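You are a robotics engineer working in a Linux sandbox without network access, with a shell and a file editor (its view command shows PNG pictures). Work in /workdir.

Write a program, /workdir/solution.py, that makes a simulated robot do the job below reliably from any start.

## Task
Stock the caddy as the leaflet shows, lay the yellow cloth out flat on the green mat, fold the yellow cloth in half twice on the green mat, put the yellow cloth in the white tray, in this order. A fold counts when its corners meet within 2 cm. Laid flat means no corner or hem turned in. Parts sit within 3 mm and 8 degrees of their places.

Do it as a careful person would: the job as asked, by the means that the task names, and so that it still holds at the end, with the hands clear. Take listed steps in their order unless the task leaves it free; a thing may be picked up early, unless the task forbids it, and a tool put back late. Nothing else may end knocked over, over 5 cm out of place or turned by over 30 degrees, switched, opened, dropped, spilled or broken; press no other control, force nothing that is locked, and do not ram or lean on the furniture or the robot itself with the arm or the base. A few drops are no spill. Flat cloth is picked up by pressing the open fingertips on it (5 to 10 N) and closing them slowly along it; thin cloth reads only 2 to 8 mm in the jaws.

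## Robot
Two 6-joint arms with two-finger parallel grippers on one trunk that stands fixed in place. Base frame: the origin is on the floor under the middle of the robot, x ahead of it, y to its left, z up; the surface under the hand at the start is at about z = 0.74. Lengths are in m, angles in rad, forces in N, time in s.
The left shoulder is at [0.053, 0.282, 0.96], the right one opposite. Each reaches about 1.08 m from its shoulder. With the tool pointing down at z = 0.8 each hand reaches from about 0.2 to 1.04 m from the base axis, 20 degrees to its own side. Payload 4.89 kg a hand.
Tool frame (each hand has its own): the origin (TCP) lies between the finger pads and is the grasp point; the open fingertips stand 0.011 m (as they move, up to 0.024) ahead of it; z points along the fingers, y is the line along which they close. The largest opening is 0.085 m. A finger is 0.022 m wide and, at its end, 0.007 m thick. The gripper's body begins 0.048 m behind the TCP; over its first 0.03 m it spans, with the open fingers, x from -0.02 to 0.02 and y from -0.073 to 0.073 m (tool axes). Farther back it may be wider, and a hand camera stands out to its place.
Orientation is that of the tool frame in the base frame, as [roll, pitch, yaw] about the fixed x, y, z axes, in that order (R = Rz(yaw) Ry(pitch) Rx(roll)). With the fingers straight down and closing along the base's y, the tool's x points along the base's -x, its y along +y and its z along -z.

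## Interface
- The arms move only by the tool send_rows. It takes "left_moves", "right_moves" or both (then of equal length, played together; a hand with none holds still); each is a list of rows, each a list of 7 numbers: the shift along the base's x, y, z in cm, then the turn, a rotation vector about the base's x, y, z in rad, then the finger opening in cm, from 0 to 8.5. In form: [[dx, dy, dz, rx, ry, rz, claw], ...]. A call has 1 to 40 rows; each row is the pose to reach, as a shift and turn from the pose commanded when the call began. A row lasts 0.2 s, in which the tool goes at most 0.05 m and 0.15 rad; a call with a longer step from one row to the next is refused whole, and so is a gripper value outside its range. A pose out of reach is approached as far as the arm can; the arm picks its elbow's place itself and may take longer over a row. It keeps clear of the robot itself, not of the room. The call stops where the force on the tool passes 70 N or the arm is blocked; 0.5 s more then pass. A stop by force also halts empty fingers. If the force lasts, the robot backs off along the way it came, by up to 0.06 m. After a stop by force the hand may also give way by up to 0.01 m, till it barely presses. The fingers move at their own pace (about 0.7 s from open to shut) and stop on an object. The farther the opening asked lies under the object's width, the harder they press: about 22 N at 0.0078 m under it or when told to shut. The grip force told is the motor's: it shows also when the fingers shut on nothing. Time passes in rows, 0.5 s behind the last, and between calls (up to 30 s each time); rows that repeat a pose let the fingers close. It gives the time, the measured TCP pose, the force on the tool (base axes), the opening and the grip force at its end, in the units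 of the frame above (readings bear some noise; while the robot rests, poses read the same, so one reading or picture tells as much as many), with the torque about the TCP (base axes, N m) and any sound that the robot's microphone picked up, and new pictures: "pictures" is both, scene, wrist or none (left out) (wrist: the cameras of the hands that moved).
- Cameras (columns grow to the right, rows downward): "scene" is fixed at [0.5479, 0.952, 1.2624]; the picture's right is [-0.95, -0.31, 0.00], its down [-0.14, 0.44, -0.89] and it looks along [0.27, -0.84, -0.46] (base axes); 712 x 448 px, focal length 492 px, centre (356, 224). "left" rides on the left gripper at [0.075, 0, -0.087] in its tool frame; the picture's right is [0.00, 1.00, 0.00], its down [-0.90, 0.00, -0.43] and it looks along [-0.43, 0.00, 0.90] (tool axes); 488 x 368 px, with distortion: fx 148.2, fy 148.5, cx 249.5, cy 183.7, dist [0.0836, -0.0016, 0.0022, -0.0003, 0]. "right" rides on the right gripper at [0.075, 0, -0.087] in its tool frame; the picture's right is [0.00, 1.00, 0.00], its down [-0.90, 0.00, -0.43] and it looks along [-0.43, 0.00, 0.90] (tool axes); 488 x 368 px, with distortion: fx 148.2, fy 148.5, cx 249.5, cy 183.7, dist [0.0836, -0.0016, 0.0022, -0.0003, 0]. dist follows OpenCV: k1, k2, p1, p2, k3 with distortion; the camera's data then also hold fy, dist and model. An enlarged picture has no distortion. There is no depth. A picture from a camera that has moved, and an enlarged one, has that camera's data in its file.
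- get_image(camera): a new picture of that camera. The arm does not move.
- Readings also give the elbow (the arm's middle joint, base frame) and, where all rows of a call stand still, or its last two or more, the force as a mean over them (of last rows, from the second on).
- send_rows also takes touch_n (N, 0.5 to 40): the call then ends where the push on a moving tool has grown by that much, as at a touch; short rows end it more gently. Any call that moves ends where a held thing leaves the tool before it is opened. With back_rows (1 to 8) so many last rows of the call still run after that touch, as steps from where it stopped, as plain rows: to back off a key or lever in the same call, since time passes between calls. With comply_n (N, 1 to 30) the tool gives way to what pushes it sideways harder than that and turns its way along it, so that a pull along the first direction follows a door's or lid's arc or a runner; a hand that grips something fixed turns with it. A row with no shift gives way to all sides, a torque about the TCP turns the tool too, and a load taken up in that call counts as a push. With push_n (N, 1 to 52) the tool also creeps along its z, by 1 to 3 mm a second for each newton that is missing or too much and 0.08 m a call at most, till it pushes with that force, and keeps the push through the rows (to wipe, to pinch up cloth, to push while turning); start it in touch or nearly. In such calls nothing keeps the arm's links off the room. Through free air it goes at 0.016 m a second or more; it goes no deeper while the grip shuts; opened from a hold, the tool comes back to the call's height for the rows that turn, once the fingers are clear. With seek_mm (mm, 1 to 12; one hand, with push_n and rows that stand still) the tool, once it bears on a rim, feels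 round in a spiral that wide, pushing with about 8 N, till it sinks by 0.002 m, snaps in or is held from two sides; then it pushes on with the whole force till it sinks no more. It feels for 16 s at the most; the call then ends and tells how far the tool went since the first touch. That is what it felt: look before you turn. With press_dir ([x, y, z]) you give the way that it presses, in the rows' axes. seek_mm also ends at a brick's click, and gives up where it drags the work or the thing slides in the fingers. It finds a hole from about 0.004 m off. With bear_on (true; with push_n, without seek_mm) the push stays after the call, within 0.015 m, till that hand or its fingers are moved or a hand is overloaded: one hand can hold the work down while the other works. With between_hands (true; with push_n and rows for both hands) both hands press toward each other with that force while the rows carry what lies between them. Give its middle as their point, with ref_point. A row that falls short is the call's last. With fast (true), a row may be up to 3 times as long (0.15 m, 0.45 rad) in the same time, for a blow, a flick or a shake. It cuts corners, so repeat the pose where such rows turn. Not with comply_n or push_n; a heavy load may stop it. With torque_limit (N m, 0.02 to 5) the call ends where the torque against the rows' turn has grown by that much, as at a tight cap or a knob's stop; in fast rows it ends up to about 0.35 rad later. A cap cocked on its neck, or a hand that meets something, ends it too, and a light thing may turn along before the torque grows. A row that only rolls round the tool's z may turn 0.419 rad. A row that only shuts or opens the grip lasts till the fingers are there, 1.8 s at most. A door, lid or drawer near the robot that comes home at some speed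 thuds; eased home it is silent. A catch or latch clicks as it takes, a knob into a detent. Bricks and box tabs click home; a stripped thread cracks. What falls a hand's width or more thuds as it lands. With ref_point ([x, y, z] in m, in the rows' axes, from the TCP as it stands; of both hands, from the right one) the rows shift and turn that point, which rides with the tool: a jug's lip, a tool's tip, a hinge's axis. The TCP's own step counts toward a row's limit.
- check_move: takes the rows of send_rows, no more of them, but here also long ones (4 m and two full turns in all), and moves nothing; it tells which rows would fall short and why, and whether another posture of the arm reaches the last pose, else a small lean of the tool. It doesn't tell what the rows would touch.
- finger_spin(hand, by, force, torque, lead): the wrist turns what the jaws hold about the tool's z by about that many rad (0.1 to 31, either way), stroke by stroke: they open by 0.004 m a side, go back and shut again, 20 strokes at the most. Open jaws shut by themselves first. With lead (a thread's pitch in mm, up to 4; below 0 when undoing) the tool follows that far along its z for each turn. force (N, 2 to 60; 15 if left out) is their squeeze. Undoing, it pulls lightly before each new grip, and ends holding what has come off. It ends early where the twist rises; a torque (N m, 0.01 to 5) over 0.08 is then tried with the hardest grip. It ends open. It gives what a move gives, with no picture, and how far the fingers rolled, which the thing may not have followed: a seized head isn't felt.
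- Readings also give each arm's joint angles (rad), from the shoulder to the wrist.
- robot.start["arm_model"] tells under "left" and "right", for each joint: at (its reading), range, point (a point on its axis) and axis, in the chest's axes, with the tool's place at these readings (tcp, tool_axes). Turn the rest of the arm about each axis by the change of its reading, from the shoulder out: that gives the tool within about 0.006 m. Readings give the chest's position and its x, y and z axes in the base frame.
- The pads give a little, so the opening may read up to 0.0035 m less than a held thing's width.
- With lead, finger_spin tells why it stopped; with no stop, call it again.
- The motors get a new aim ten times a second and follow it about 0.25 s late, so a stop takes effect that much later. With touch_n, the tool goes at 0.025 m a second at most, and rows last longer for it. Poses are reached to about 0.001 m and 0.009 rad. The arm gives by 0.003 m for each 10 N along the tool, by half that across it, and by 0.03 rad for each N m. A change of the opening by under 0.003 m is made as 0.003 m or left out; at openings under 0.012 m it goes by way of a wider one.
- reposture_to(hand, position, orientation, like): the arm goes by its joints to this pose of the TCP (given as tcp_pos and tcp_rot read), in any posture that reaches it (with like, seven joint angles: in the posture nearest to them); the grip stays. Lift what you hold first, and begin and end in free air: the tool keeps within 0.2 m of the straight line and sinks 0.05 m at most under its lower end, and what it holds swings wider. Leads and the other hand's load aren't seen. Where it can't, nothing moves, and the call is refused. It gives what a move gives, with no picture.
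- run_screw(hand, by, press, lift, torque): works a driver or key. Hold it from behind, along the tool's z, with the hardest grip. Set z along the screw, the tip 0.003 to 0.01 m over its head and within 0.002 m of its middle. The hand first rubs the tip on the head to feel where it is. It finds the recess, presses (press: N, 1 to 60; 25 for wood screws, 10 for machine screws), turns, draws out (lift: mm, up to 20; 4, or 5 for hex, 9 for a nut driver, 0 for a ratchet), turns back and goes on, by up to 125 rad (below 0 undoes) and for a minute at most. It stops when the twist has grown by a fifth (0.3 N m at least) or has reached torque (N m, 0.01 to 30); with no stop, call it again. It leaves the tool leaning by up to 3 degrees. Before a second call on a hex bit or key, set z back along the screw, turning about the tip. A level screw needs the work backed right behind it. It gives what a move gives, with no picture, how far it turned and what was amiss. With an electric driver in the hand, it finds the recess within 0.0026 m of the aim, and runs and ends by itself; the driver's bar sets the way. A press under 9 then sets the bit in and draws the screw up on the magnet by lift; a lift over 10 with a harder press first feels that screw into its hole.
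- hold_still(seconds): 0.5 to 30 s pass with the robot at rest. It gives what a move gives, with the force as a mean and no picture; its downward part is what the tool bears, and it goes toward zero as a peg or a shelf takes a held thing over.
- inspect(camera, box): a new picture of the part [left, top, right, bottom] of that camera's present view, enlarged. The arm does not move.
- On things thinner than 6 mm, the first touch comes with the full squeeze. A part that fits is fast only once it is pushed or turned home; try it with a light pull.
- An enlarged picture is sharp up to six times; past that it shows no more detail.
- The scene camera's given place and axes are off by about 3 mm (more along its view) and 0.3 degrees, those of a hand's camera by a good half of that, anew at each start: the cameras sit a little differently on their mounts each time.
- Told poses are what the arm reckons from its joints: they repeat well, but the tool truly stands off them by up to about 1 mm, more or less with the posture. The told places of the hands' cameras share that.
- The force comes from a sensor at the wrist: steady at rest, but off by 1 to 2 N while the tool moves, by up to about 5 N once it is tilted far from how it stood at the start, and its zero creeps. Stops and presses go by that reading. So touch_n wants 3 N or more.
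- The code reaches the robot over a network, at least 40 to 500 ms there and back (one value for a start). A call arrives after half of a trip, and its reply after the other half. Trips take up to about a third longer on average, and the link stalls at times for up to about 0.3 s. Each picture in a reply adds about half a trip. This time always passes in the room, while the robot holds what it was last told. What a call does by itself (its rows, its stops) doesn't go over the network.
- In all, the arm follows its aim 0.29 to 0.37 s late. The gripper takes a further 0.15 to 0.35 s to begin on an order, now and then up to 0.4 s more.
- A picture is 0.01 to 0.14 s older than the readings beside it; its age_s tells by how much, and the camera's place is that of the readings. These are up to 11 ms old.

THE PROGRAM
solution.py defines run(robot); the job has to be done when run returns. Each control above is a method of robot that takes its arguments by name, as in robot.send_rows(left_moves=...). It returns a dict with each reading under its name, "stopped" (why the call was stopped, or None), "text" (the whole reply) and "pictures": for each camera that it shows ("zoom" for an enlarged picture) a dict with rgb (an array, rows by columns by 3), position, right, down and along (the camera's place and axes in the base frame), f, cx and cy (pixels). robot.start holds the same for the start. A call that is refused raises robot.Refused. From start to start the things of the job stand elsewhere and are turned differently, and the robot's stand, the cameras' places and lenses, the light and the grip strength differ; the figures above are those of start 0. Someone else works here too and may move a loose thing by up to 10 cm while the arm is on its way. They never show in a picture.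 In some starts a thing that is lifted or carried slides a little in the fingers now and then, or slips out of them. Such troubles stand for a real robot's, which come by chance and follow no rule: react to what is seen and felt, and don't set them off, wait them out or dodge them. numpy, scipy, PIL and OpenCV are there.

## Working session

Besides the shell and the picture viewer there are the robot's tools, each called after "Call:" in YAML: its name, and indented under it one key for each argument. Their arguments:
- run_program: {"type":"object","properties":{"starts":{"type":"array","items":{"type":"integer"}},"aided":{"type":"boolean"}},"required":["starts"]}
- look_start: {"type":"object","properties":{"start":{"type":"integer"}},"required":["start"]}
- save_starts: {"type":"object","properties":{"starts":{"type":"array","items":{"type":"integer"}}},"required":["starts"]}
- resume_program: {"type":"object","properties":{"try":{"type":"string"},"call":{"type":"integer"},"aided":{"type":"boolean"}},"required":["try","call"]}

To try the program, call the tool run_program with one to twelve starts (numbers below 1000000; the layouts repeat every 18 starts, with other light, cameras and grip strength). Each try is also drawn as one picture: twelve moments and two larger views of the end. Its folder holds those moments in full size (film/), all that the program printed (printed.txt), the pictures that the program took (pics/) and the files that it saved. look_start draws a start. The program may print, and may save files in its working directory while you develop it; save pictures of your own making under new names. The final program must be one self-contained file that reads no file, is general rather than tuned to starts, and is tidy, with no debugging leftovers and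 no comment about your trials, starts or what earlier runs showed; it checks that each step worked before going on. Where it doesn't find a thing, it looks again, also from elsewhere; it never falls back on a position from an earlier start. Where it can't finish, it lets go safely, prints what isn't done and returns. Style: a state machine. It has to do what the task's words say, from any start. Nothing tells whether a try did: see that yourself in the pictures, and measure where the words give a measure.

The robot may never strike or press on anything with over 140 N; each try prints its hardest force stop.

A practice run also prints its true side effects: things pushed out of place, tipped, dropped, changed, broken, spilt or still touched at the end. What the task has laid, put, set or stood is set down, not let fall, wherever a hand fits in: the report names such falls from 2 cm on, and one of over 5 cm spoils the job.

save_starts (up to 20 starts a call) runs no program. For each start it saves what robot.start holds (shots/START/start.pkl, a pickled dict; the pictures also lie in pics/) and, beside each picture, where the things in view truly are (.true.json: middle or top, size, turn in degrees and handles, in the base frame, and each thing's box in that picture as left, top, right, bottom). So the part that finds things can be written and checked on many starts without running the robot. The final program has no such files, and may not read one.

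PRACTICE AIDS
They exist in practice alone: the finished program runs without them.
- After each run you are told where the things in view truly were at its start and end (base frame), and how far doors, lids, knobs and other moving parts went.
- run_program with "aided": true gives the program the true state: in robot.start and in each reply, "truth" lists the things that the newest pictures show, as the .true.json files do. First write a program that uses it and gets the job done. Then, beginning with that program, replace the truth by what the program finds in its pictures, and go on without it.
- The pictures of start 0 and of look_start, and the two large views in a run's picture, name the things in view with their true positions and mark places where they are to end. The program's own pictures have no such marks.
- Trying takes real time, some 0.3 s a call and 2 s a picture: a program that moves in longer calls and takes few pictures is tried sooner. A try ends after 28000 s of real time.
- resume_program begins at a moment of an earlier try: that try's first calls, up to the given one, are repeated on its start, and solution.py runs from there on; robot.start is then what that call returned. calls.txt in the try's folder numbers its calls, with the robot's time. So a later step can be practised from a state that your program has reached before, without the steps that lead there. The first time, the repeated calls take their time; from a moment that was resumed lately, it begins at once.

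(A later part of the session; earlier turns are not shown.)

View /workdir/tmp/m.png

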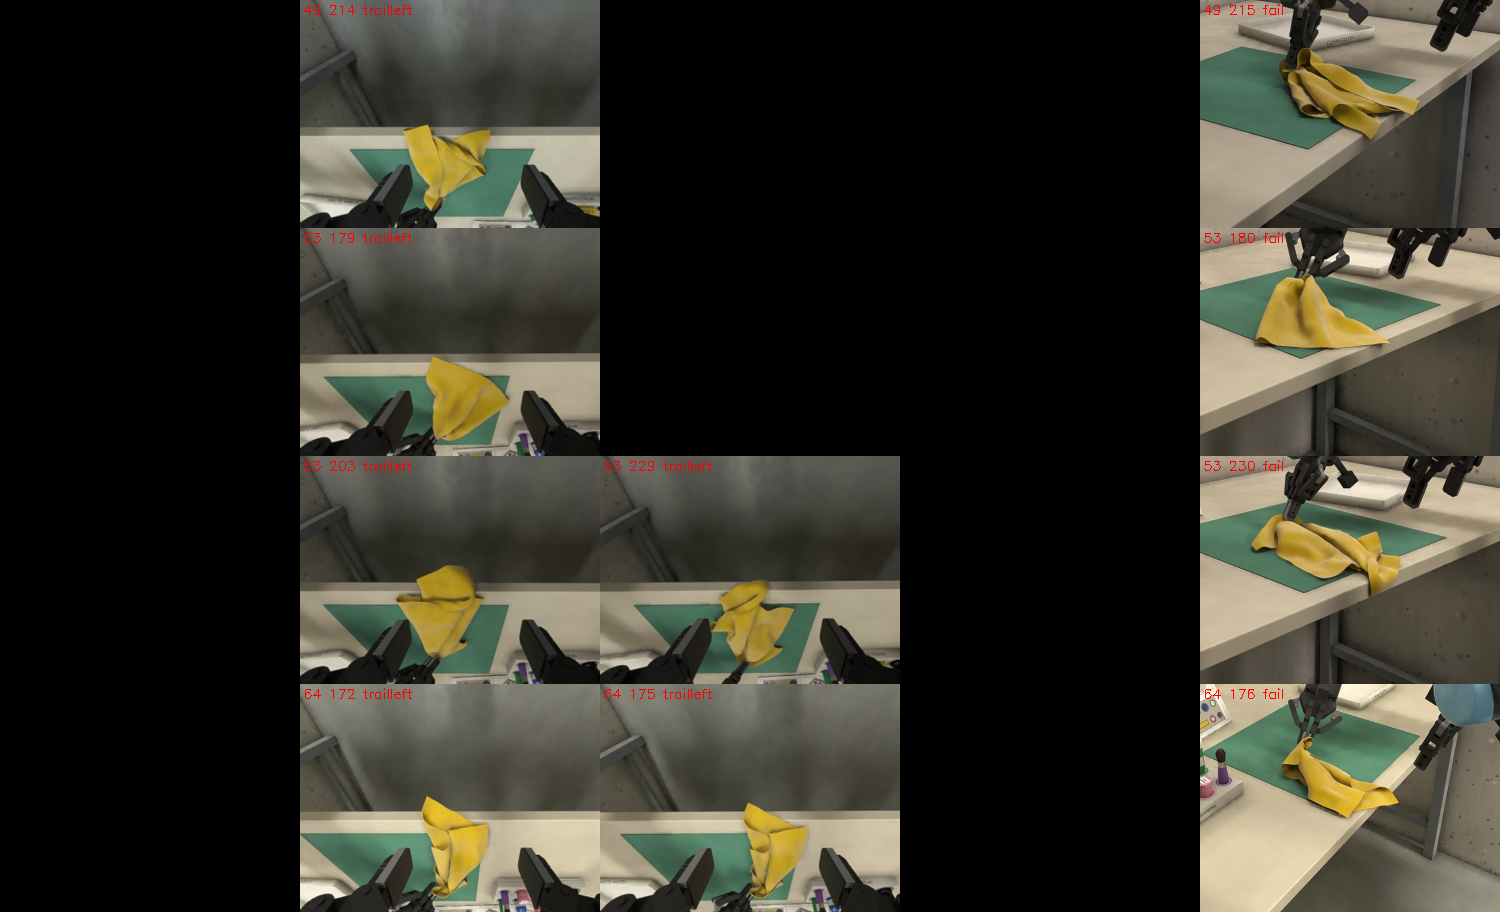

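```bash
cd /workdir && wc -l src/*.py solution.py && cat build.py && cat src/main.py
```

```text
   326 src/base.py
    80 src/base0.py
   239 src/cl3.py
   233 src/cl4.py
   259 src/cl5.py
    19 src/clear.py
   406 src/cloth.py
    48 src/clv.py
    42 src/colour.py
    16 src/drive.py
    25 src/exp1.py
    22 src/exp10.py
    28 src/exp11.py
    30 src/exp12.py
    44 src/exp13.py
    35 src/exp14.py
    37 src/exp15.py
    41 src/exp16.py
    31 src/exp17.py
    30 src/exp18.py
    21 src/exp19.py
    93 src/exp2.py
    24 src/exp20.py
    12 src/exp21.py
     9 src/exp22.py
    32 src/exp23.py
    10 src/exp24.py
    28 src/exp25.py
    26 src/exp26.py
    46 src/exp27.py
    21 src/exp28.py
    11 src/exp29.py
   213 src/exp3.py
    24 src/exp4.py
    29 src/exp5.py
    51 src/exp6.py
    16 src/exp7.py
    24 src/exp8.py
    49 src/exp9.py
    23 src/f2.py
   187 src/hands.py
   286 src/items.py
     1 src/keys.py
    33 src/main.py
    12 src/res.py
   147 src/sight.py
     1 src/st.py
   398 src/stock.py
  1839 solution.py
  5657 total
import sys,re
final='--final' in sys.argv
parts=[a for a in sys.argv[1:] if not a.startswith('--')]
txt='\n\n'.join(open(f'src/{p}.py').read() for p in parts)
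if final:
    txt='\n'.join(l for l in txt.split('\n') if not l.rstrip().endswith('#dbg'))
    txt=re.sub(r'\n{4,}','\n\n\n',txt)
open('solution.py','w').write(txt)
compile(txt,'solution.py','exec')
print('built',len(txt.split('\n')),'lines')


# ---------------------------------------------------------------- the job

PATIENCE = 12           # failed steps after which a job is given up
PATIENCE = 2  #dbg


def carry_out(job, refusal):
    """Runs a job's states to their end. A failed state leads to its recovery; tells whether it got there."""
    state, failures, in_a_row = job.begin, 0, 0
    while state:
        log("STATE", state.__name__, job.rig.last["time"])  #dbg
        if in_a_row > 3 or (failures > PATIENCE and not in_a_row):
            return False
        try:
            state, in_a_row = state(), 0
        except (Failure, refusal, ValueError) as why:
            print(f"{state.__name__}: {why}")
            log("FAIL", state.__name__, why); Hands(job.rig).side("fail")  #dbg
            if isinstance(why, ValueError): import traceback; log(traceback.format_exc())  #dbg
            state, failures, in_a_row = job.recover, failures + 1, in_a_row + 1
    return True


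def run(robot):
    rig = Rig(robot)
    jobs = Stocking(rig), ClothWork(rig)
    for job in jobs:
        if not carry_out(job, robot.Refused):
            print("Not done:", ", ".join(step for job in jobs for step in job.missing()))
            return
    print("All done.")
```

```bash
cd /workdir && cat src/cloth.py | head -420
```

```text
class ClothWork:
    """The states in which the cloth is spread, folded and put away. Each one returns the next.

    A pinch from above creases a corner for good, so corners are taken only where they overhang the bench's edge.
    """

    TRAIL = heading(-0.35)      # the way in which the cloth is first drawn over the edge

    def __init__(self, rig):
        self.rig, self.hands = rig, Hands(rig)
        self.mat = self.edge = self.tray = self.sheet = self.creased = None
        self.trail_yaw, self.pinches, self.pulled, self.done = 0.0, 0, False, 0
        self.slant = {}     # for each hand, the angle between its fingers and the hem that trailed its corner

    def missing(self):
        return ["laying the cloth out flat", "folding it twice", "putting it in the tray"][self.done:]

    def begin(self):
        """Finds the mat, the bench's edge and the tray."""
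        hands = self.hands
        hands.go(right=[hands.park("right")])
        for x, y in ((0.78, 0.0), (0.84, -0.08), (0.74, 0.1)):
            view = hands.look("left", vec(x, y, 1.07), 0.1, (x - 0.22, y - 0.27), (x + 0.3, y + 0.27), "mat")
            found = find_mat(view, self.rig.palette["left"])
            if found:
                break
        else:
            raise Failure("the mat doesn't show")
        self.mat, self.edge = found
        hands.wall = self.mat[1] - 0.55
        log('BENCH', self.mat, self.edge, true_thing(self.rig, 'green mat'))  #dbg
        hands.go(left=[hands.park("left")])
        self.find_tray()
        return self.pick_up

    def find_tray(self):
        guess = self.tray.middle if self.tray else self.mat + (0.17, -0.33)
        for offset in ((0, 0), (0.05, -0.08), (-0.08, 0.08)):
            low, high = guess + offset - 0.25, guess + offset + 0.25
            view = self.hands.look("right", at(guess + offset - (0.09, 0), 1.0), 0.35, low, high, "findtray")
            tray = Tray(view, self.rig.palette["right"], low, high)
            log('TRAY', tray.score, tray.middle, tray.yaw, true_thing(self.rig, 'white tray'))  #dbg
            if tray.score > 0.45:
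                self.tray = tray
                return
        raise Failure("the tray doesn't show")

    def find_cloth(self):
        """The cloth's outline from close above, wherever it lies beside the caddy."""
        low, high = (self.edge - 0.08, self.mat[1] - 0.7), self.mat + (0.35, 0.22)
        for y in (-0.22, -0.42, 0.0):
            try:
                place = vec(self.edge + 0.15, self.mat[1] + y, 1.1)
                points = self.hands.outline("right", place, 0.15, low, high, "seek").points
                near, far = points.min(0) - 0.04, points.max(0) + 0.04
                return self.hands.outline("right", at((near + far) / 2 - (0.04, 0), 1.0), 0.2, near, far, "heap")
            except Failure as why:
                trouble = why
        raise trouble

    def hem_spots(self, outline):
        """Spots on a hem a little way from a corner, as (flaw, place, yaw, bearing of the farthest corner)."""
        for corner in outline.corners():
            for way in (1, -1):
                for distance in (74, 59):
                    point, along, _ = outline.line(corner.index, way, distance - 24, distance + 25)
                    inward, yaw = way * across(along), wrap(bearing(along) - QUARTER, math.pi)
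                    point = point + (0.013 + 0.004 * (self.pinches % 3)) * inward
                    fingers = point + np.outer((-0.036, 0.036), along)
                    if (fingers[:, 0].min() > self.edge + 0.006 and self.tray.outside(fingers).min() > 0.02
                            and point[1] > self.hands.wall + 0.105
                            and self.hands.least_lean("right", at(point, MAT_Z + 0.08), tool(yaw))[0] == 0):
                        rough = outline.line(corner.index, way, 5, distance + 20)[2]
                        away = 0 if self.creased is None else length(corner.tip - self.creased)
                        yield (corner.flaw + rough / 0.001 - distance / 30 - away / 0.02, point, yaw,
                               bearing(0.75 * along + inward))

    def pick_up(self):
        """Pinches a hem near a corner: hung from there, the cloth has one corner lowest and another next."""
        outline = self.find_cloth()
        inner = np.vstack([outline.middle, (outline.middle + outline.points[::20]) / 2])
        middle = math.inf, inner[np.minimum(abs(self.tray.outside(inner)), 0.06).argmax()], 0.0, math.pi
        spots = sorted(self.hem_spots(outline), key=lambda spot: spot[0]) or [middle]
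        flaw, point, yaw, farthest = spots[3 * (self.pinches // 2) % len(spots)]
        flips = [y for y in (yaw, wrap(yaw + math.pi)) if abs(y) < 2.6]
        yaw = min(flips, key=lambda y: abs(wrap(y + bearing(-self.TRAIL) - farthest - 0.5)))
        log('HEM', flaw, point, yaw, farthest, outline.corners())  #dbg
        self.pinches += 1
        self.hands.pinch(right=(point, yaw))
        self.creased = None
        self.trail_yaw = wrap(yaw + bearing(-self.TRAIL) - farthest)
        return self.first_corner

    def take_corner(self, holder, taker, y, least):
        """Pulls the cloth until its trailing corner just overhangs, and takes that with the other hand.

        Tells whether it did: the corner has to lie open, and at least `least` from the holding hand.
        """
        hands, side = self.hands, SIDES[taker]
        held = side * hands.tip(holder)[1]

        def pull(distance):
            way = unit(hands.tip(holder)[:2] - tip)
            goal = hands.tip(holder) + at(way, 0) * distance / max(way[0], 0.6)
            goal[1] = min(goal[1], self.mat[1] + 0.145)     # clear of the caddy
            hands.go(**{holder: [(goal, self.rig.rot(holder))]}, step=0.02)

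        for _ in range(24):
            place = vec(self.edge - 0.09, side * max(side * y + 0.02, min(held + 0.1, -0.02)), 0.87)
            low, high = (self.edge - 0.13, y - 0.18), (self.edge + 0.1, y + 0.18)
            outline = hands.outline(taker, place, 0.35, low, high, "trail" + taker)
            tip = outline.points[outline.points[:, 0].argmin()]
            overhang, y = self.edge - tip[0], tip[1]
            corner = outline.corner_near(tip)
            ready = 1.12 < corner.angle < 1.8 and corner.blunt < 0.006 and 0.022 < self.edge - corner.tip[0] < 0.053
            log('overhang', overhang, y, corner)  #dbg
            if overhang < (0.046 if ready else 0.022):      # a tip that droops looks blunt until it is drawn up
                break
            pull(max(0.6 * (overhang - 0.04), 0.006 if ready else 0.009))
        distance, y = length((corner.tip if ready else tip) - hands.tip(holder)[:2]), corner.tip[1]
        log('CORNER', corner, distance)  #dbg
        if distance < least - 0.025:
            raise Failure("the cloth hangs bunched")
        if ready and (distance < least or side * (y - hands.tip(holder)[1]) < -0.085):
            return False
        if ready:
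            self.slant[taker] = abs(bearing(hands.tip(holder)[:2] - corner.tip))
            log('SLANT', self.slant[taker])  #dbg
            body = outline.points[outline.points[:, 0] < self.edge - 0.006, 1].mean()
            hands.take_overhang(self.edge, comb=max(overhang - 0.034, 0),
                                **{taker: (y + np.clip(body - y, -0.006, 0.006), QUARTER)})
            if self.rig.width(taker) < hands.DOUBLED:
                return True
            hands.release(taker)
        pull(0.05)          # the bench's edge opens a tip that is turned under
        return False

    def first_corner(self):
        """Trails the hanging cloth over the bench's edge, where the left hand takes its last corner."""
        hands = self.hands
        start = vec(self.edge - 0.06, 0.1)
        hands.go(right=[(at(hands.tip("right"), 1.1), tool(hands.yaw["right"]))])
        for twist in (0.0, 0.9, -0.9, 1.8, -1.8):
            hands.go(right=hands.swivel("right", at(start + 0.14 * self.TRAIL, 1.16), wrap(self.trail_yaw + twist)))
            marks = ((0, 1.16, 0), (0, 0.97, 0), (0.2, 0.8, 0.3), (0.27, 0.775, 0.6))
            hands.go(right=[(at(start + run * self.TRAIL, z), leaned(tool(hands.yaw["right"]), (0, 1), lean))
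                            for run, z, lean in marks], step=0.035)
            if self.take_corner("right", "left", start[1] - 0.04, SIDE):
                self.pinches = 0
                return self.second_corner
            hands.go(left=[hands.park("left")])
        raise Failure("no corner trails open")

    def second_corner(self):
        """Stretches the cloth from the pinch to that corner and trails it again: a corner next to it comes last."""
        hands = self.hands
        middle, turned = hands.join(0.35, 0.35)
        hands.span -= 0.02
        hands.yaw = {"left": 0.0, "right": max(hands.yaw["right"] - turned, -hands.YAW_LIMIT)}
        turned = min(turned, 1.2)
        hands.pair((middle, 0.1, 0), turned=turned)

        def mark(x, height, lean=0.0):
            return vec(self.edge + x, self.mat[1] - 0.08), height, lean

        hands.pair(mark(0.08, 0.29), turned=turned / 2)
        hands.stretch(mark(0.08, 0.29), 0.4)
        log('SPAN PC', hands.span); hands.side('hangCP')  #dbg
        depth = SIDE ** 2 / max(hands.span + 0.025, SIDE + 0.005)
        hands.pair(mark(-0.07, 0.29), mark(-0.07, 0.08), mark(0.05, 0.06), mark(depth - 0.12, 0.02, -0.3), step=0.035)
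        y = hands.tip("left")[1] - math.sqrt(SIDE ** 2 - depth ** 2)
        hands.release("right", opening=0.03)
        if not self.take_corner("left", "right", y, 0.7 * SIDE):
            raise Failure("the second corner doesn't trail open")
        return self.third_corner

    def lift_hem(self, taker, *inward):
        """Lifts the two corners that are held, and tells whether they are the ends of a hem."""
        hands = self.hands
        lifts = {hand: [(hands.tip(hand) + 0.07 * UP, self.rig.rot(hand))] for hand in HANDS}
        lifts[taker] = [(hands.tip(taker) + (0.03, 0, 0.07), leaned(tool(QUARTER), (1, 0), 0.6))]
        hands.go(**lifts)
        _, turned = hands.join(*inward)
        hands.span = min(hands.span - 0.02, 0.225)
        middle = vec(self.edge + 0.11, self.mat[1] - 0.03)
        hands.pair((middle, 0.2, 0), turned=turned / 2)
        taut = hands.stretch((middle, 0.33, 0), SIDE)
        log('SPAN', hands.span, taut); hands.side('hang' + taker)  #dbg
        hands.span -= 0.007
        return taut and hands.span > SIDE - 0.065

    def third_corner(self):
        """The first corner may be twisted by now, so the left hand changes it for the one under the second."""
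        hands, slant = self.hands, -0.9
        self.lift_hem("right", 0.35, 0.35)
        way, goal = heading(slant), vec(self.edge - 0.042, max(self.mat[1], 0.0))
        marks = ((-0.1, 0.33, 0), (-0.07, 0.26, 0), (0.035, 0.19, 0), (0.14, 0.12, 0), (0.275, 0.03, -0.2))
        hands.pair(*[(goal + run * way + across(way) * hands.span / 2, height, lean) for run, height, lean in marks],
                   turned=slant, step=0.035)
        hands.release("left", opening=0.03)
        if not self.take_corner("right", "left", goal[1], 0.75 * SIDE):
            raise Failure("the third corner doesn't trail open")
        hands.yaw["right"] = -QUARTER
        return self.lay_out

    def lay_out(self):
        """Lifts the cloth by that hem and lays it on the mat, from the far side to the near."""
        hands = self.hands
        if not self.lift_hem("left", *np.clip((QUARTER - self.slant["left"], self.slant["right"]), 0.5, 0.8)):
            raise Failure("the hands don't hold the two ends of a hem")

        def mark(x, height, lean):
            return self.mat + (x, 0), height, lean

        hands.pair(mark(0.02, 0.33, 0.3), mark(0.18, 0.315, 0.6), step=0.03, hold=3)
        hands.pair(mark(0.17, 0.28, 0.6), mark(0.02, 0.135, 0.6), mark(-0.09, 0.03, 0.75), mark(-0.135, 0.014, 0.8),
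                   step=0.035)
        for h in HANDS: hands.close(h, 'laid')  #dbg
        hands.release(*HANDS)
        return self.check_flat

    def measure(self, x, width, depth, tag=""):
        """Looks at the cloth on the mat around `x`. It has to be a clean sheet within these limits along y and x."""
        hands, place = self.hands, vec(x - 0.03, self.mat[1], 1.04)
        hands.go(right=[hands.park("right")])
        points = hands.outline("left", place, 0.1, (self.edge - 0.06, self.mat[1] - 0.24), self.mat + 0.21).points
        outline = hands.outline("left", place, 0.1, points.min(0) - 0.02, points.max(0) + 0.02, tag)
        self.sheet = sheet = Sheet(outline)
        truth(self.rig, tag); log('SHEET', sheet)  #dbg
        low, high = np.transpose([width, depth] * 2)
        if np.any(sheet.lengths < low) or np.any(sheet.lengths > high) or sheet.rough > 0.003 or outline.stray_edge():
            raise Failure("the cloth doesn't lie as it should")
        return sheet

    def check_flat(self):
        """Looks at the spread cloth and smooths out curled corners."""
        hands, limits = self.hands, (self.mat[0], (0.28, 0.31), (0.28, 0.31))
        sheet = self.measure(*limits, "flat")
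        curled = [key for key in sheet.turned_in if sheet.gap[key] < 0.014]
        for key in curled:
            hand, other = HANDS[::key[1]]
            hands.go(**{other: [hands.park(other)]})
            hands.unfurl(hand, sheet.corner[key], unit(sheet.corner[key] - sheet.middle))
        if curled:
            sheet = self.measure(*limits, "wiped")
        if np.any(np.abs([*sheet.corner.values()] - self.mat) > MAT_HALF + 0.003):
            raise Failure("the cloth lies partly off the mat")
        if sheet.turned_in:
            self.creased = sheet.corner[sheet.turned_in[0]]
            raise Failure("a corner is turned in")
        self.done = 1
        return self.fold_once

    def fold_once(self):
        """Lifts the cloth by its middle line and lays it doubled, one end just over the bench's edge."""
        hands, corner = self.hands, self.sheet.corner
        half = max(self.sheet.lengths[::2].mean(), SIDE) / 2    # from the far corners, as slack gathers at the near
        ends = {hand: corner[1, side] + half * unit(corner[-1, side] - corner[1, side]) for hand, side in SIDES.items()}
        line = unit(ends["left"] - ends["right"])
        yaw = -QUARTER
        hands.go(**{hand: [(at(ends[hand], 0.9), tool(yaw))] for hand in HANDS})
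        hands.pinch(**{hand: (ends[hand] - side * 0.013 * line, yaw + bearing(line) - QUARTER)
                       for hand, side in SIDES.items()})
        middle, _ = hands.join(0, 0)
        hands.yaw = {hand: yaw for hand in HANDS}
        hands.span -= 0.005
        hands.stretch((middle - (0.02, 0), 0.18, 0), SIDE - 0.01)
        log('SPAN F', hands.span)  #dbg

        def mark(y, height, lean):
            return vec(self.edge + SIDE / 2 - 0.025, self.mat[1] - y), height, lean

        hands.pair(mark(0.0, 0.18, 0), turned=-yaw / 2)
        hands.pair(mark(-0.11, 0.17, 0.2), turned=-yaw, hold=2)
        hands.pair(mark(-0.1, 0.125, 0.3), mark(0.0, 0.035, 0.6), mark(0.04, 0.016, 0.7), turned=-yaw, step=0.025)
        hands.release(*HANDS)
        hands.pair(mark(0.0, 0.2, 0), turned=-yaw / 2)
        return self.fold_twice

    def fold_twice(self):
        """Takes the overhanging end, both layers, and carries it over onto the far end."""
        hands = self.hands
        sheet = self.measure(self.edge + 0.12, (0.137, 0.158), (0.28, 0.312), "fold1")
        if max(sheet.gap[1, 1], sheet.gap[-1, 1], abs(sheet.lengths[1] - sheet.lengths[3])) > 0.011:
            raise Failure("the corners of the first fold don't meet")
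        corner = sheet.corner
        near, far = ([corner[end, side] for side in (1, -1)] for end in (-1, 1))
        overhang = self.edge - np.array(near)[:, 0]
        log('OVER', overhang)  #dbg
        if overhang.min() < 0.011 or overhang.max() > 0.036:
            raise Failure("the fold's end doesn't overhang as it should")
        hands.go(left=[(vec(self.edge - 0.05, near[0][1] + 0.08, 0.9), tool())])
        hands.take_overhang(self.edge, 0.15, **{hand: (corner[-1, side][1] - side * 0.015, -side * QUARTER)
                                                for hand, side in SIDES.items()})
        start = hands.join(0.15, 0.15)[0]
        turned = sum(bearing(left - right) - QUARTER for left, right in (near, far))
        goal = np.mean(far, 0) + (-0.0085 - overhang.mean(), 0.005)     # the top layers will creep back when towed
        for share, height, lean in ((0.13, 0.08, 0.8), (0.4, 0.125, 0.3), (0.68, 0.115, -0.1), (0.89, 0.05, -0.15)):
            hands.pair((start + share * (goal - start), height, lean), turned=share * turned, step=0.02)
        hands.pair((goal, 0.012, -0.1), turned=turned, step=0.02, hold=1)
        hands.go(**{h: [(hands.tip(h) + (0.008, 0, 0), self.rig.rot(h), 0.018)] for h in HANDS}, hold=1)
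        hands.go(**{h: [(hands.tip(h) + away, self.rig.rot(h)) for away in ((0.025, 0, 0.002), (0.03, 0, 0.07))]
                    for h in HANDS}, step=0.01)
        return self.check_folds

    def tow_marks(self):
        """The places and heights that lead over the tray's corner, and the hand's lean at the last of them."""
        middle, diagonal = self.tray.middle, self.tray.yaw - QUARTER / 2
        gate = middle - math.sqrt(2) * TRAY_HALF * heading(diagonal)
        wide = np.clip(0.5 * (diagonal - bearing(gate - self.sheet.corner[-1, -1])), 0, 0.35)
        marks = [at(origin + run * heading(diagonal + veer), TRAY_Z + height) for origin, run, veer, height in (
            (gate, -0.13, wide, 0.02), (gate, -0.035, wide, 0.036), (gate, 0, 0, 0.047), (middle, -0.06, 0, 0.047),
            (middle, 0, 0, 0.04), (middle, 0.055, -0.17, 0.025), (middle, 0.078, -0.17, 0.011))]
        return marks, self.hands.least_lean("right", marks[-1], tool(diagonal - 0.17))[0]

    def pull_tray(self):
        """Draws the tray a little nearer by its front wall."""
        hands, tray = self.hands, self.tray
        ahead, rot = heading(tray.yaw), tool(tray.yaw)
        spot = tray.middle - (TRAY_HALF - 0.035) * ahead
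        hands.go(right=[(at(spot, z), rot, 0.07) for z in (0.84, RIM_Z + 0.01)])
        rot = self.rig.rot("right")
        hands.go(right=[(at(spot, TRAY_Z + 0.004), rot)], touch_n=10)
        hands.go(right=[(at(spot - 0.055 * ahead, TRAY_Z + 0.004), rot)], touch_n=20)
        hands.go(right=[(at(spot - 0.04 * ahead, z), rot) for z in (TRAY_Z + 0.006, 0.84)])
        self.pulled = True
        self.find_tray()

    def check_folds(self):
        self.measure(self.edge + 0.2, (0.137, 0.165), (0.137, 0.157), "fold2")
        self.done = 2
        self.hands.go(left=[self.hands.park("left")])
        self.find_tray()
        if self.tow_marks()[1] > 0.6 and not self.pulled:
            self.pull_tray()
        return self.put_away

    def put_away(self):
        """Tows the folded cloth into the tray by the corner at which its outer layer wraps the others."""
        hands, corner = self.hands, self.sheet.corner
        behind = unit(corner[1, 1] - corner[-1, -1])
        spot, rot = corner[-1, -1] + 0.022 * behind, tool(bearing(-behind))
        hands.go(right=[(at(spot, MAT_Z + height), rot, 0.074) for height in (0.1, 0.04, -0.004)], hold=1)
        hands.scrape(["right"], (0.074, 0.059, 0.044, 0.022, 0), 5)
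        hands.close('right', 'towgrip'); log('TOWGRIP', self.rig.width('right'), self.tow_marks()[1]); truth(self.rig, 'grip')  #dbg
        if self.rig.width("right") < 0.0028:
            raise Failure("missed the folded cloth")
        marks = self.tow_marks()[0]
        marks.insert(0, at(spot + 0.02 * unit(unit(marks[0][:2] - spot) - behind), MAT_Z + 0.017))
        path, here, trailer = [], at(spot, MAT_Z), spot + 0.06 * behind
        for mark in marks:
            for place in np.linspace(here, mark, math.ceil(length(mark - here) / 0.014) + 1)[1:]:
                ahead = unit(place[:2] - trailer)
                trailer = place[:2] - 0.06 * ahead
                path.append((place, tool(bearing(ahead))))
            here = mark
        hands.go(right=path, swing=0.1)
        hands.side('tow', ['right']); truth(self.rig, 'tow')  #dbg
        hands.release("right", opening=0.026)
        hands.side('let', ['right']); truth(self.rig, 'let')  #dbg
        ridge, rot = marks[-1] - 0.012 * at(ahead, 0), tool(bearing(across(ahead)))
        hands.go(right=[(ridge + 0.07 * UP, rot, 0.0), (ridge + 0.035 * UP, rot)], hold=1)
        self.rig.move(right=[hands.pose("right", ridge, rot)], touch_n=6)
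        hands.side('pat', ['right']); truth(self.rig, 'pat')  #dbg
        hands.go(right=[(ridge + 0.09 * UP, rot)])
        return self.check_tray

    def check_tray(self):
        hands = self.hands
        self.find_tray()
        middle = self.tray.middle
        place = at(middle - (0.09, 0), 0.95)
        outline = hands.outline("right", place, 0.35, middle - 0.16, middle + 0.16, "tray", RIM_Z)
        truth(self.rig, 'tray'); log('INTRAY', self.tray.outside(outline.points).max(), outline.area, cv2.minAreaRect(np.float32(outline.points))[1])  #dbg
        if self.tray.outside(outline.points).max() > 0.004:
            raise Failure("the cloth hangs out of the tray")
        if outline.stray_edge():
            raise Failure("the folds have come apart")
        self.done = 3
        hands.go(right=[hands.park("right")])
        return None

    def recover(self):
        """Trails what is still held over the bench's edge onto the mat, and clears the hands away."""
        hands, rig, self.done = self.hands, self.rig, 0
        holder = next((hand for hand in ("right", "left") if hands.holds(hand)), None)
        for hand in HANDS:
            if hand != holder:
                rig.move(**{hand: [(None, None, max(rig.grip[hand], 0.03))]}, hold=1)
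            if hands.tip(hand)[2] < 0.85:
                back = rig.pos(hand) - (0.04, 0, 0) * rig.rot(hand)[:, 2]
                rig.move(**{hand: [(back, None, None), (back + 0.1 * UP, None, None)]}, step=0.02)
        for hand in HANDS:
            if hand != holder:
                aside = vec(self.edge - 0.06, np.clip(hands.tip(hand)[1] + SIDES[hand] * 0.1, -0.4, 0.4), 0.96)
                hands.go(**{hand: [(aside, tool()), hands.park(hand)]})
        if holder:
            start, end = vec(self.edge - 0.06, -SIDES[holder] * 0.1), self.mat + (0.145, SIDES[holder] * 0.12)
            marks = ((0.3, 1.17), (0, 1.17), (0, 1.0), (0.45, 0.81), (0.8, 0.78), (1, 0.765))
            way = [(at(start + share * (end - start), z), tool()) for share, z in marks]
            hands.go(**{holder: [(at(hands.tip(holder), 1.1), tool()), *way]}, step=0.035)
            hands.release(holder, opening=0.03)
            hands.go(**{holder: [hands.park(holder)]})
        return self.pick_up if self.tray else self.begin
```

```bash
cd /workdir && cat src/hands.py src/sight.py
```

```text
# ---------------------------------------------------------------- handling cloth

class Hands:
    """The moves by which the hands handle cloth. Places are those of the fingertips."""

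    LAYER = 0.0008          # jaws that read more than this hold cloth
    DOUBLED = 0.0025        # and more than this, two layers of it
    YAW_LIMIT = 2.1

    def __init__(self, rig):
        self.rig = rig
        self.yaw = {hand: 0.0 for hand in HANDS}
        self.inward = {hand: 0.0 for hand in HANDS}     # how far the fingers of a pair swing toward each other
        self.span = 0.0
        self.wall = -math.inf       # the least y that a forearm may go to

    def tip(self, hand):
        return self.rig.pos(hand) + TIP * self.rig.rot(hand)[:, 2]

    def holds(self, hand):
        return self.rig.grip[hand] == 0 and self.rig.width(hand) > self.LAYER

    def least_lean(self, hand, tip, rot):
        """How far the hand has to lean outward from `rot` to reach `tip`, and the orientation it then has."""
        for angle in np.arange(0, 1.0, 0.02):
            tilted = leaned(rot, (tip - self.rig.shoulder[hand])[:2], angle)
            if self.rig.reaches(hand, tip - TIP * tilted[:, 2], tilted):
                return angle, tilted
        return math.inf, rot

    def pose(self, hand, tip, rot, opening=None):
        rot, rig = self.least_lean(hand, tip, rot)[1], self.rig
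        for _ in range(25):
            if rig.shoulder[hand][1] + rig.wrist(hand, tip - TIP * rot[:, 2], rot)[0][1] < self.wall:
                rot = leaned(rot, (0, -1), 0.02)
        return tip - TIP * rot[:, 2], rot, opening

    def move(self, **orders):
        """Rig.move, which fails where a hand is stopped, falls short or loses its cloth."""
        holders = [hand for hand in HANDS if self.holds(hand)]
        stop = self.rig.move(**orders)
        if stop:
            raise Failure(stop)
        for hand in HANDS:
            if hand in holders and self.rig.grip[hand] == 0 and not self.holds(hand):
                raise Failure(f"the cloth slipped from the {hand} hand")
            goal = orders[hand][-1][0] if hand in orders else None
            if goal is not None and length(goal - self.rig.pos(hand)) > 0.012:
                raise Failure(f"the {hand} hand fell short")

    def go(self, **orders):
        """Takes left= and right= lists of (place, orientation[, opening])."""
        for hand in HANDS:
            if hand in orders:
                orders[hand] = [self.pose(hand, *mark) for mark in orders[hand]]
        self.move(**orders)

    def swivel(self, hand, place, yaw, opening=None):
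        """Marks that take an upright hand to a place and a yaw, turning by way of the front."""
        start, before = self.tip(hand), self.yaw[hand]
        self.yaw[hand] = yaw = float(np.clip(yaw, -self.YAW_LIMIT, self.YAW_LIMIT))
        return [((start + place) / 2, tool((before + yaw) / 2), opening), (place, tool(yaw))]

    def park(self, hand):
        self.yaw[hand] = 0.0
        return resting_place(hand), tool(), OPEN

    def look(self, hand, place, pitch, low, high, tag=""):
        self.yaw[hand] = 0.0
        self.go(**{hand: [(place, tool(0, pitch), OPEN)]}, hold=1)
        view = self.rig.zoom(hand, box_points(low, high, MAT_Z), tag)
        truth(self.rig)  #dbg
        return view

    def outline(self, hand, place, pitch, low, high, tag="", level=MAT_Z + 0.001):
        chart = Chart(self.look(hand, place, pitch, low, high, tag), low, high, level)
        return Outline(chart, self.rig.palette[hand])

    def scrape(self, hands, openings, force):
        """Presses the fingertips down and closes them along what they bear on, from one opening to the next."""
        for stage, opening in enumerate(openings):
            for _ in range(3):
                rows = [(None, None, opening)] * (2 if stage else 5)
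                if not self.rig.move(**{hand: rows for hand in hands}, grip_step=0.009, push_n=force, press_dir=DOWN):
                    break

    def pinch(self, **spots):
        """Presses open fingertips on the cloth at each (place, yaw) and closes them, which raises a ridge."""
        opening, ways = 0.044, {}
        for hand, (point, yaw) in spots.items():
            ways[hand] = [(at(point, MAT_Z + height), tool(yaw), opening) for height in (0.08, 0.03, 0.009)]
            self.yaw[hand] = yaw
        self.go(**ways)
        self.scrape(spots, opening * vec(1, 0.6, 0.3, 0), 8)
        self.go(**{hand: [(self.tip(hand) + 0.025 * UP, self.rig.rot(hand))] for hand in spots}, step=0.013)
        log('PINCH', {h: self.rig.width(h) for h in spots})  #dbg
        if any(self.rig.width(hand) < 0.0018 for hand in spots):
            raise Failure("the pinch raised no ridge")

    def unfurl(self, hand, corner, outward):
        """Sweeps the fingertips just over the cloth toward a curled corner, and pats that down."""
        rot = tool(wrap(bearing(outward), math.pi))

        def mark(run, height):
            return self.pose(hand, at(corner + run * outward, MAT_Z + height), rot, 0.0)

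        self.move(**{hand: [mark(-0.055, 0.12), mark(-0.055, 0.012)]})
        self.rig.move(**{hand: [mark(-0.05, 0.0035), mark(-0.012, 0.0035), mark(-0.008, -0.002)]}, step=0.006, touch_n=5)
        self.move(**{hand: [mark(-0.008, 0.12)]})

    def take_overhang(self, edge, splay=0.0, comb=0.0, **spots):
        """Grips the cloth by its faces where it overhangs the bench's edge, at each (y, yaw).

        The jaws draw back by `comb` as they close, which straightens a curled tip.
        """
        def orientation(hand, lean):
            return turn(-SIDES[hand] * splay * UP) @ leaned(tool(self.yaw[hand]), (1, 0), lean)

        def pose(hand, lean, gap, z, opening):
            rot = orientation(hand, lean)
            lower_tip = vec(edge - 0.005 - gap - 0.011 * splay, spots[hand][0], z)
            return lower_tip + rot[:, 1] * np.sign(rot[2, 1]) * opening / 2 - rot[:, 2] * fingertip(opening), rot, opening

        def lower_finger(*marks, **options):
            self.move(**{hand: [pose(hand, lean, *mark) for mark in marks] for hand in spots}, **options)

        self.yaw.update({hand: yaw for hand, (_, yaw) in spots.items()})
        lean = next((lean for lean in (1.45, 1.35, 1.25) if len(spots) == 1 and all(
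            self.rig.reaches(hand, *pose(hand, lean, 0.05, 0.69, 0.065)[:2]) for hand in spots)), 1.1)
        self.go(**{hand: [(vec(edge - 0.06, y + SIDES[hand] * 0.2 * splay, 0.82), orientation(hand, 0.7), 0.065)]
                   for hand, (y, _) in spots.items()})
        lower_finger((0.05, 0.75, 0.065), (0.045, 0.693, 0.065), (0, 0.693, 0.065))
        for h in spots: self.close(h, 'under')  #dbg
        lower_finger((0, 0.717, 0.06), (0.45 * comb, 0.732, 0.055), step=0.01, hold=1)
        lower_finger((0.7 * comb, 0.738, 0.03), (0.9 * comb, TABLE_Z, 0.012), hold=1)
        lower_finger((comb, 0.741, 0.0), hold=2)
        for h in spots: self.close(h, 'grip')  #dbg
        lower_finger((0, 0.77, 0.0))
        log('EDGE', {h: self.rig.width(h) for h in spots}, lean, comb)  #dbg
        if not all(self.holds(hand) for hand in spots):
            raise Failure("missed the overhanging cloth")

    def join(self, *inward):
        """Takes the hands as a pair; gives their middle, and how far their line is turned from the y axis."""
        left, right = (self.tip(hand)[:2] for hand in HANDS)
        self.span, self.inward = length(left - right), dict(zip(HANDS, inward))
        return (left + right) / 2, wrap(bearing(left - right) - QUARTER)

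    def pair(self, *marks, turned=0.0, **options):
        """Carries the pair through marks of (middle, height over the mat, lean)."""
        spin = turn(turned * UP)
        self.go(**{hand: [(at(middle, MAT_Z + height) + spin @ vec(0, side * self.span / 2, 0),
                           spin @ leaned(leaned(tool(self.yaw[hand]), (0, -side), self.inward[hand]), (1, 0), lean))
                          for middle, height, lean in marks] for hand, side in SIDES.items()}, **options)

    def stretch(self, mark, limit):
        """Parts the pair until the cloth between them pulls; tells whether it did within `limit`."""
        def tension():
            self.pair(mark, hold=2)
            return (self.rig.force("right") - self.rig.force("left")) @ unit(self.tip("left") - self.tip("right")) / 2

        slack = tension()
        while self.span < limit:
            self.span += 0.007
            if tension() - slack > 1.5:
                return True
        return False

    def release(self, *hands, opening=0.02):
        """Opens the fingers and draws them back and up."""
        self.move(**{hand: [(None, None, opening)] for hand in hands}, hold=1)
        back = {hand: self.tip(hand) - self.rig.rot(hand)[:, 2] * (0.04, 0.04, 0.018) for hand in hands}
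        self.go(**{hand: [(back[hand] + lift * UP, self.rig.rot(hand)) for lift in (0, 0.08)] for hand in hands})

    def close(self, hand, tag):  #dbg
        t = self.tip(hand)  #dbg
        self.rig.zoom(hand, box_points(t[:2] - 0.04, t[:2] + 0.04, t[2] - 0.03, t[2] + 0.03), tag); truth(self.rig)  #dbg
    def side(self, tag, hands=HANDS):  #dbg
        t = np.mean([self.tip(h) for h in hands], 0)  #dbg
        self.rig.zoom('scene', box_points(t[:2] - 0.2, t[:2] + 0.2, 0.7, t[2] + 0.03), tag); truth(self.rig)  #dbg
def truth(rig, tag=None):  #dbg
    c = true_thing(rig, 'yellow cloth')  #dbg
    if c:  #dbg
        p = np.array(c['own_corners']); d = sorted(round(1000 * length(p[i] - p[j])) for i in range(4) for j in range(i))  #dbg
        log('RES ' + tag if tag else '   cloth', d, c['own_corners'], c['lies_open'], c['top_z'])  #dbg


# ---------------------------------------------------------------- the mat, the tray and the cloth in pictures

SIDE = 0.297            # of the cloth
MAT_Z, TRAY_Z, RIM_Z = 0.742, 0.744, 0.765
MAT_HALF = vec(0.19, 0.185)
TRAY_HALF = 0.11


def find_mat(view, palette):
    """The mat's middle and the x of the bench's front edge before it; None where they don't show whole."""
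    chart = Chart(view, (0.45, -0.5), (1.25, 0.45), MAT_Z)
    outline = chart.outline(view.sample(chart.points, view.shares["mat"]) > 0.5)
    if outline is None:
        return None
    low, high = np.percentile(outline, (5, 95), axis=0)
    log('MAT', low, high, high - low)  #dbg
    if np.abs(high - low - 2 * MAT_HALF).max() > 0.015:
        return None
    strip = Chart(view, (low[0] - 0.12, low[1]), (low[0] - 0.008, high[1]), TABLE_Z, 0.0005)
    rise = np.median(ndimage.gaussian_filter1d(palette.tint(strip.rgb)[..., 2], 2, axis=0, order=1), axis=1)
    rise *= ndimage.minimum_filter1d(view.sample(strip.points, view.clear).min(1), 21)
    return ((low + high) / 2, strip.points[rise.argmax(), 0, 0] - 0.002) if rise.max() > 0.02 else None


class Tray:
    """Found by its rim, which is brighter than what lies just outside it."""

    def __init__(self, view, palette, low, high):
        chart = Chart(view, low, high, RIM_Z, 0.0015)
        tint = palette.tint(chart.rgb)
        light = tint[..., 2] + tint[..., 1].clip(-0.1, 0.1)
        seen = view.sample(chart.points, view.clear) > 0.99
        size = light.shape[::-1]
        rim, gap, run = round((TRAY_HALF - 0.0025) / chart.cell), 4, round(1.7 * TRAY_HALF / chart.cell)
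        self.score = 0
        for yaw in np.arange(-QUARTER / 2, QUARTER / 2, 0.02):
            warp = cv2.getRotationMatrix2D((size[0] / 2, size[1] / 2), -math.degrees(yaw), 1)
            level, valid = (cv2.warpAffine(np.float32(layer), warp, size) for layer in (light, seen))
            sides = []
            for axis, way in ((0, 1), (0, -1), (1, 1), (1, -1)):
                step = np.clip(level - np.roll(level, -way * gap, axis), -0.1, 0.12)
                step *= (valid > 0.99) & (np.roll(valid, -way * gap, axis) > 0.99)
                sides.append(np.roll(ndimage.uniform_filter1d(step, run, 1 - axis), -way * rim, axis))
            total = (np.mean(sides, 0) + np.min(sides, 0)) / 0.24
            if total.max() > self.score:
                row, column = np.unravel_index(total.argmax(), total.shape)
                place = cv2.invertAffineTransform(warp) @ vec(column, row, 1)
                self.score, self.middle, self.yaw = float(total.max()), chart.low + place[::-1] * chart.cell, yaw

    def outside(self, points):
        """How far points lie outside its rim."""
        return np.abs((points - self.middle) @ turn(self.yaw * UP)[:2, :2]).max(-1) - TRAY_HALF


def fit_line(points):
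    """The middle, the direction and the scatter of points that follow each other along a line."""
    middle = points.mean(0)
    direction = np.linalg.svd(points - middle, full_matrices=False)[2][0]
    direction *= np.sign(direction @ (points[-1] - points[0]))
    return middle, direction, float(np.std((points - middle) @ across(direction)))


def crossing(p, a, q, b):
    return p + a * ((q - p) @ across(b)) / (a @ across(b))


class Outline:
    """The cloth's outer edge seen from above: a point for each millimetre, counterclockwise."""

    def __init__(self, chart, palette):
        red, blue, light = cv2.split(palette.tint(chart.rgb))
        yellow = (blue < -0.35) & (abs(red - 0.16) < 0.28) & (light > -1.9)
        edge = chart.outline(ndimage.binary_opening(yellow))
        self.area = 0 if edge is None else cv2.contourArea(np.float32(edge), oriented=True)
        if abs(self.area) < 0.004:
            raise Failure("the cloth doesn't show")
        edge = ndimage.gaussian_filter1d(edge if self.area > 0 else edge[::-1], 1.0, axis=0, mode="wrap")
        run = np.r_[0, np.cumsum(np.linalg.norm(np.roll(edge, -1, 0) - edge, axis=1))]
        marks = np.arange(0, run[-1], 0.001)
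        self.points = np.stack([np.interp(marks, run[:-1], values, period=run[-1]) for values in edge.T], 1)
        self.area = abs(self.area)
        self.middle = cv2.convexHull(np.float32(self.points))[:, 0].mean(0).astype(float)
        self.chart, self.light = chart, light

    def stray_edge(self):
        """Whether the edge of a layer shows farther in than the corners of a fold may be apart."""
        inside = np.zeros(self.light.shape, np.uint8)
        cv2.fillPoly(inside, [np.int32((self.points - self.chart.low)[:, ::-1] / self.chart.cell)], 1)
        deep = ndimage.distance_transform_edt(inside) * self.chart.cell > 0.019
        log('STRAY', np.sort(ndimage.gaussian_gradient_magnitude(self.light, 1.2)[deep])[-30:][:1])  #dbg
        return np.count_nonzero(ndimage.gaussian_gradient_magnitude(self.light, 1.2)[deep] > 0.07) > 30

    def line(self, index, way, first, last):
        """The line through the stretch that lies from `first` to `last` mm past a point."""
        return fit_line(self.points[(index + way * np.arange(first, last)) % len(self.points)])

    def gap(self, point):
        return float(np.linalg.norm(self.points - point, axis=1).min())

    def corners(self):
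        ahead, behind = (np.roll(self.points, shift, 0) - self.points for shift in (-15, 15))
        sine = ahead[:, 0] * behind[:, 1] - ahead[:, 1] * behind[:, 0]
        angle = np.arctan2(sine, (ahead * behind).sum(1)) % (2 * math.pi)
        sharpest = (angle == ndimage.minimum_filter1d(angle, 31, mode="wrap")) & (angle <= max(2.4, angle.min()))
        return [Corner(self, index) for index in np.flatnonzero(sharpest)]

    def corner_near(self, point):
        return min(self.corners(), key=lambda corner: length(corner.tip - point))


class Corner:
    """A point of an outline. Its flaw tells how unlike a true corner of the cloth it is."""

    def __init__(self, outline, index):
        (p, a, rough_a), (q, b, rough_b) = (outline.line(index, way, 5, 32) for way in (1, -1))
        self.index = index
        self.angle = math.acos(np.clip(a @ b, -1, 1))
        self.tip = crossing(p, a, q, b) if math.sin(self.angle) > 0.3 else outline.points[index]
        self.blunt = outline.gap(self.tip)
        self.flaw = abs(self.angle - QUARTER) / 0.15 + self.blunt / 0.0015 + (rough_a + rough_b) / 0.0006
    def __repr__(s): return f"C({s.tip.round(3)} a{math.degrees(s.angle):.0f} b{s.blunt*1000:.1f} f{s.flaw:.1f})"  #dbg


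class Sheet:
    """An outline taken as four sides. Corners go by (1 far or -1 near, 1 left or -1 right)."""

    ROUND = ((1, -1), (1, 1), (-1, 1), (-1, -1))

    def __init__(self, outline):
        box = cv2.boxPoints(cv2.minAreaRect(np.float32(outline.points))).astype(float)
        box = sorted(box, key=lambda p: wrap(bearing(p - box.mean(0)) - QUARTER))
        marks = [np.linalg.norm(outline.points - p, axis=1).argmin() for p in box]
        runs = [(b - a) % len(outline.points) for a, b in zip(marks, np.roll(marks, -1))]
        if min(runs) < 60:
            raise Failure("the cloth doesn't lie square")
        sides = [outline.line(mark, 1, run // 8, run - run // 8) for mark, run in zip(marks, runs)]
        tips = [crossing(*sides[k - 1][:2], *sides[k][:2]) for k in range(4)]
        self.corner = dict(zip(self.ROUND, tips))
        self.middle = np.mean(tips, 0)
        self.lengths = np.linalg.norm(np.roll(tips, -1, 0) - tips, axis=1)     # far, left, near, right
        self.rough = max(scatter for _, _, scatter in sides)
        self.gap = {key: outline.gap(tip) for key, tip in self.corner.items()}
        self.angle = {key: outline.corner_near(tip).angle for key, tip in self.corner.items()}
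        self.turned_in = [key for key in self.ROUND if self.gap[key] > 0.008 or self.angle[key] > 1.95]
    def __repr__(s): return f"Sheet({s.middle.round(3)} L{(s.lengths*1000).round()} a{[round(math.degrees(c)) for c in s.angle.values()]} g{np.round(np.array([*s.gap.values()])*1000,1)} r{s.rough*1000:.1f})"  #dbg
```

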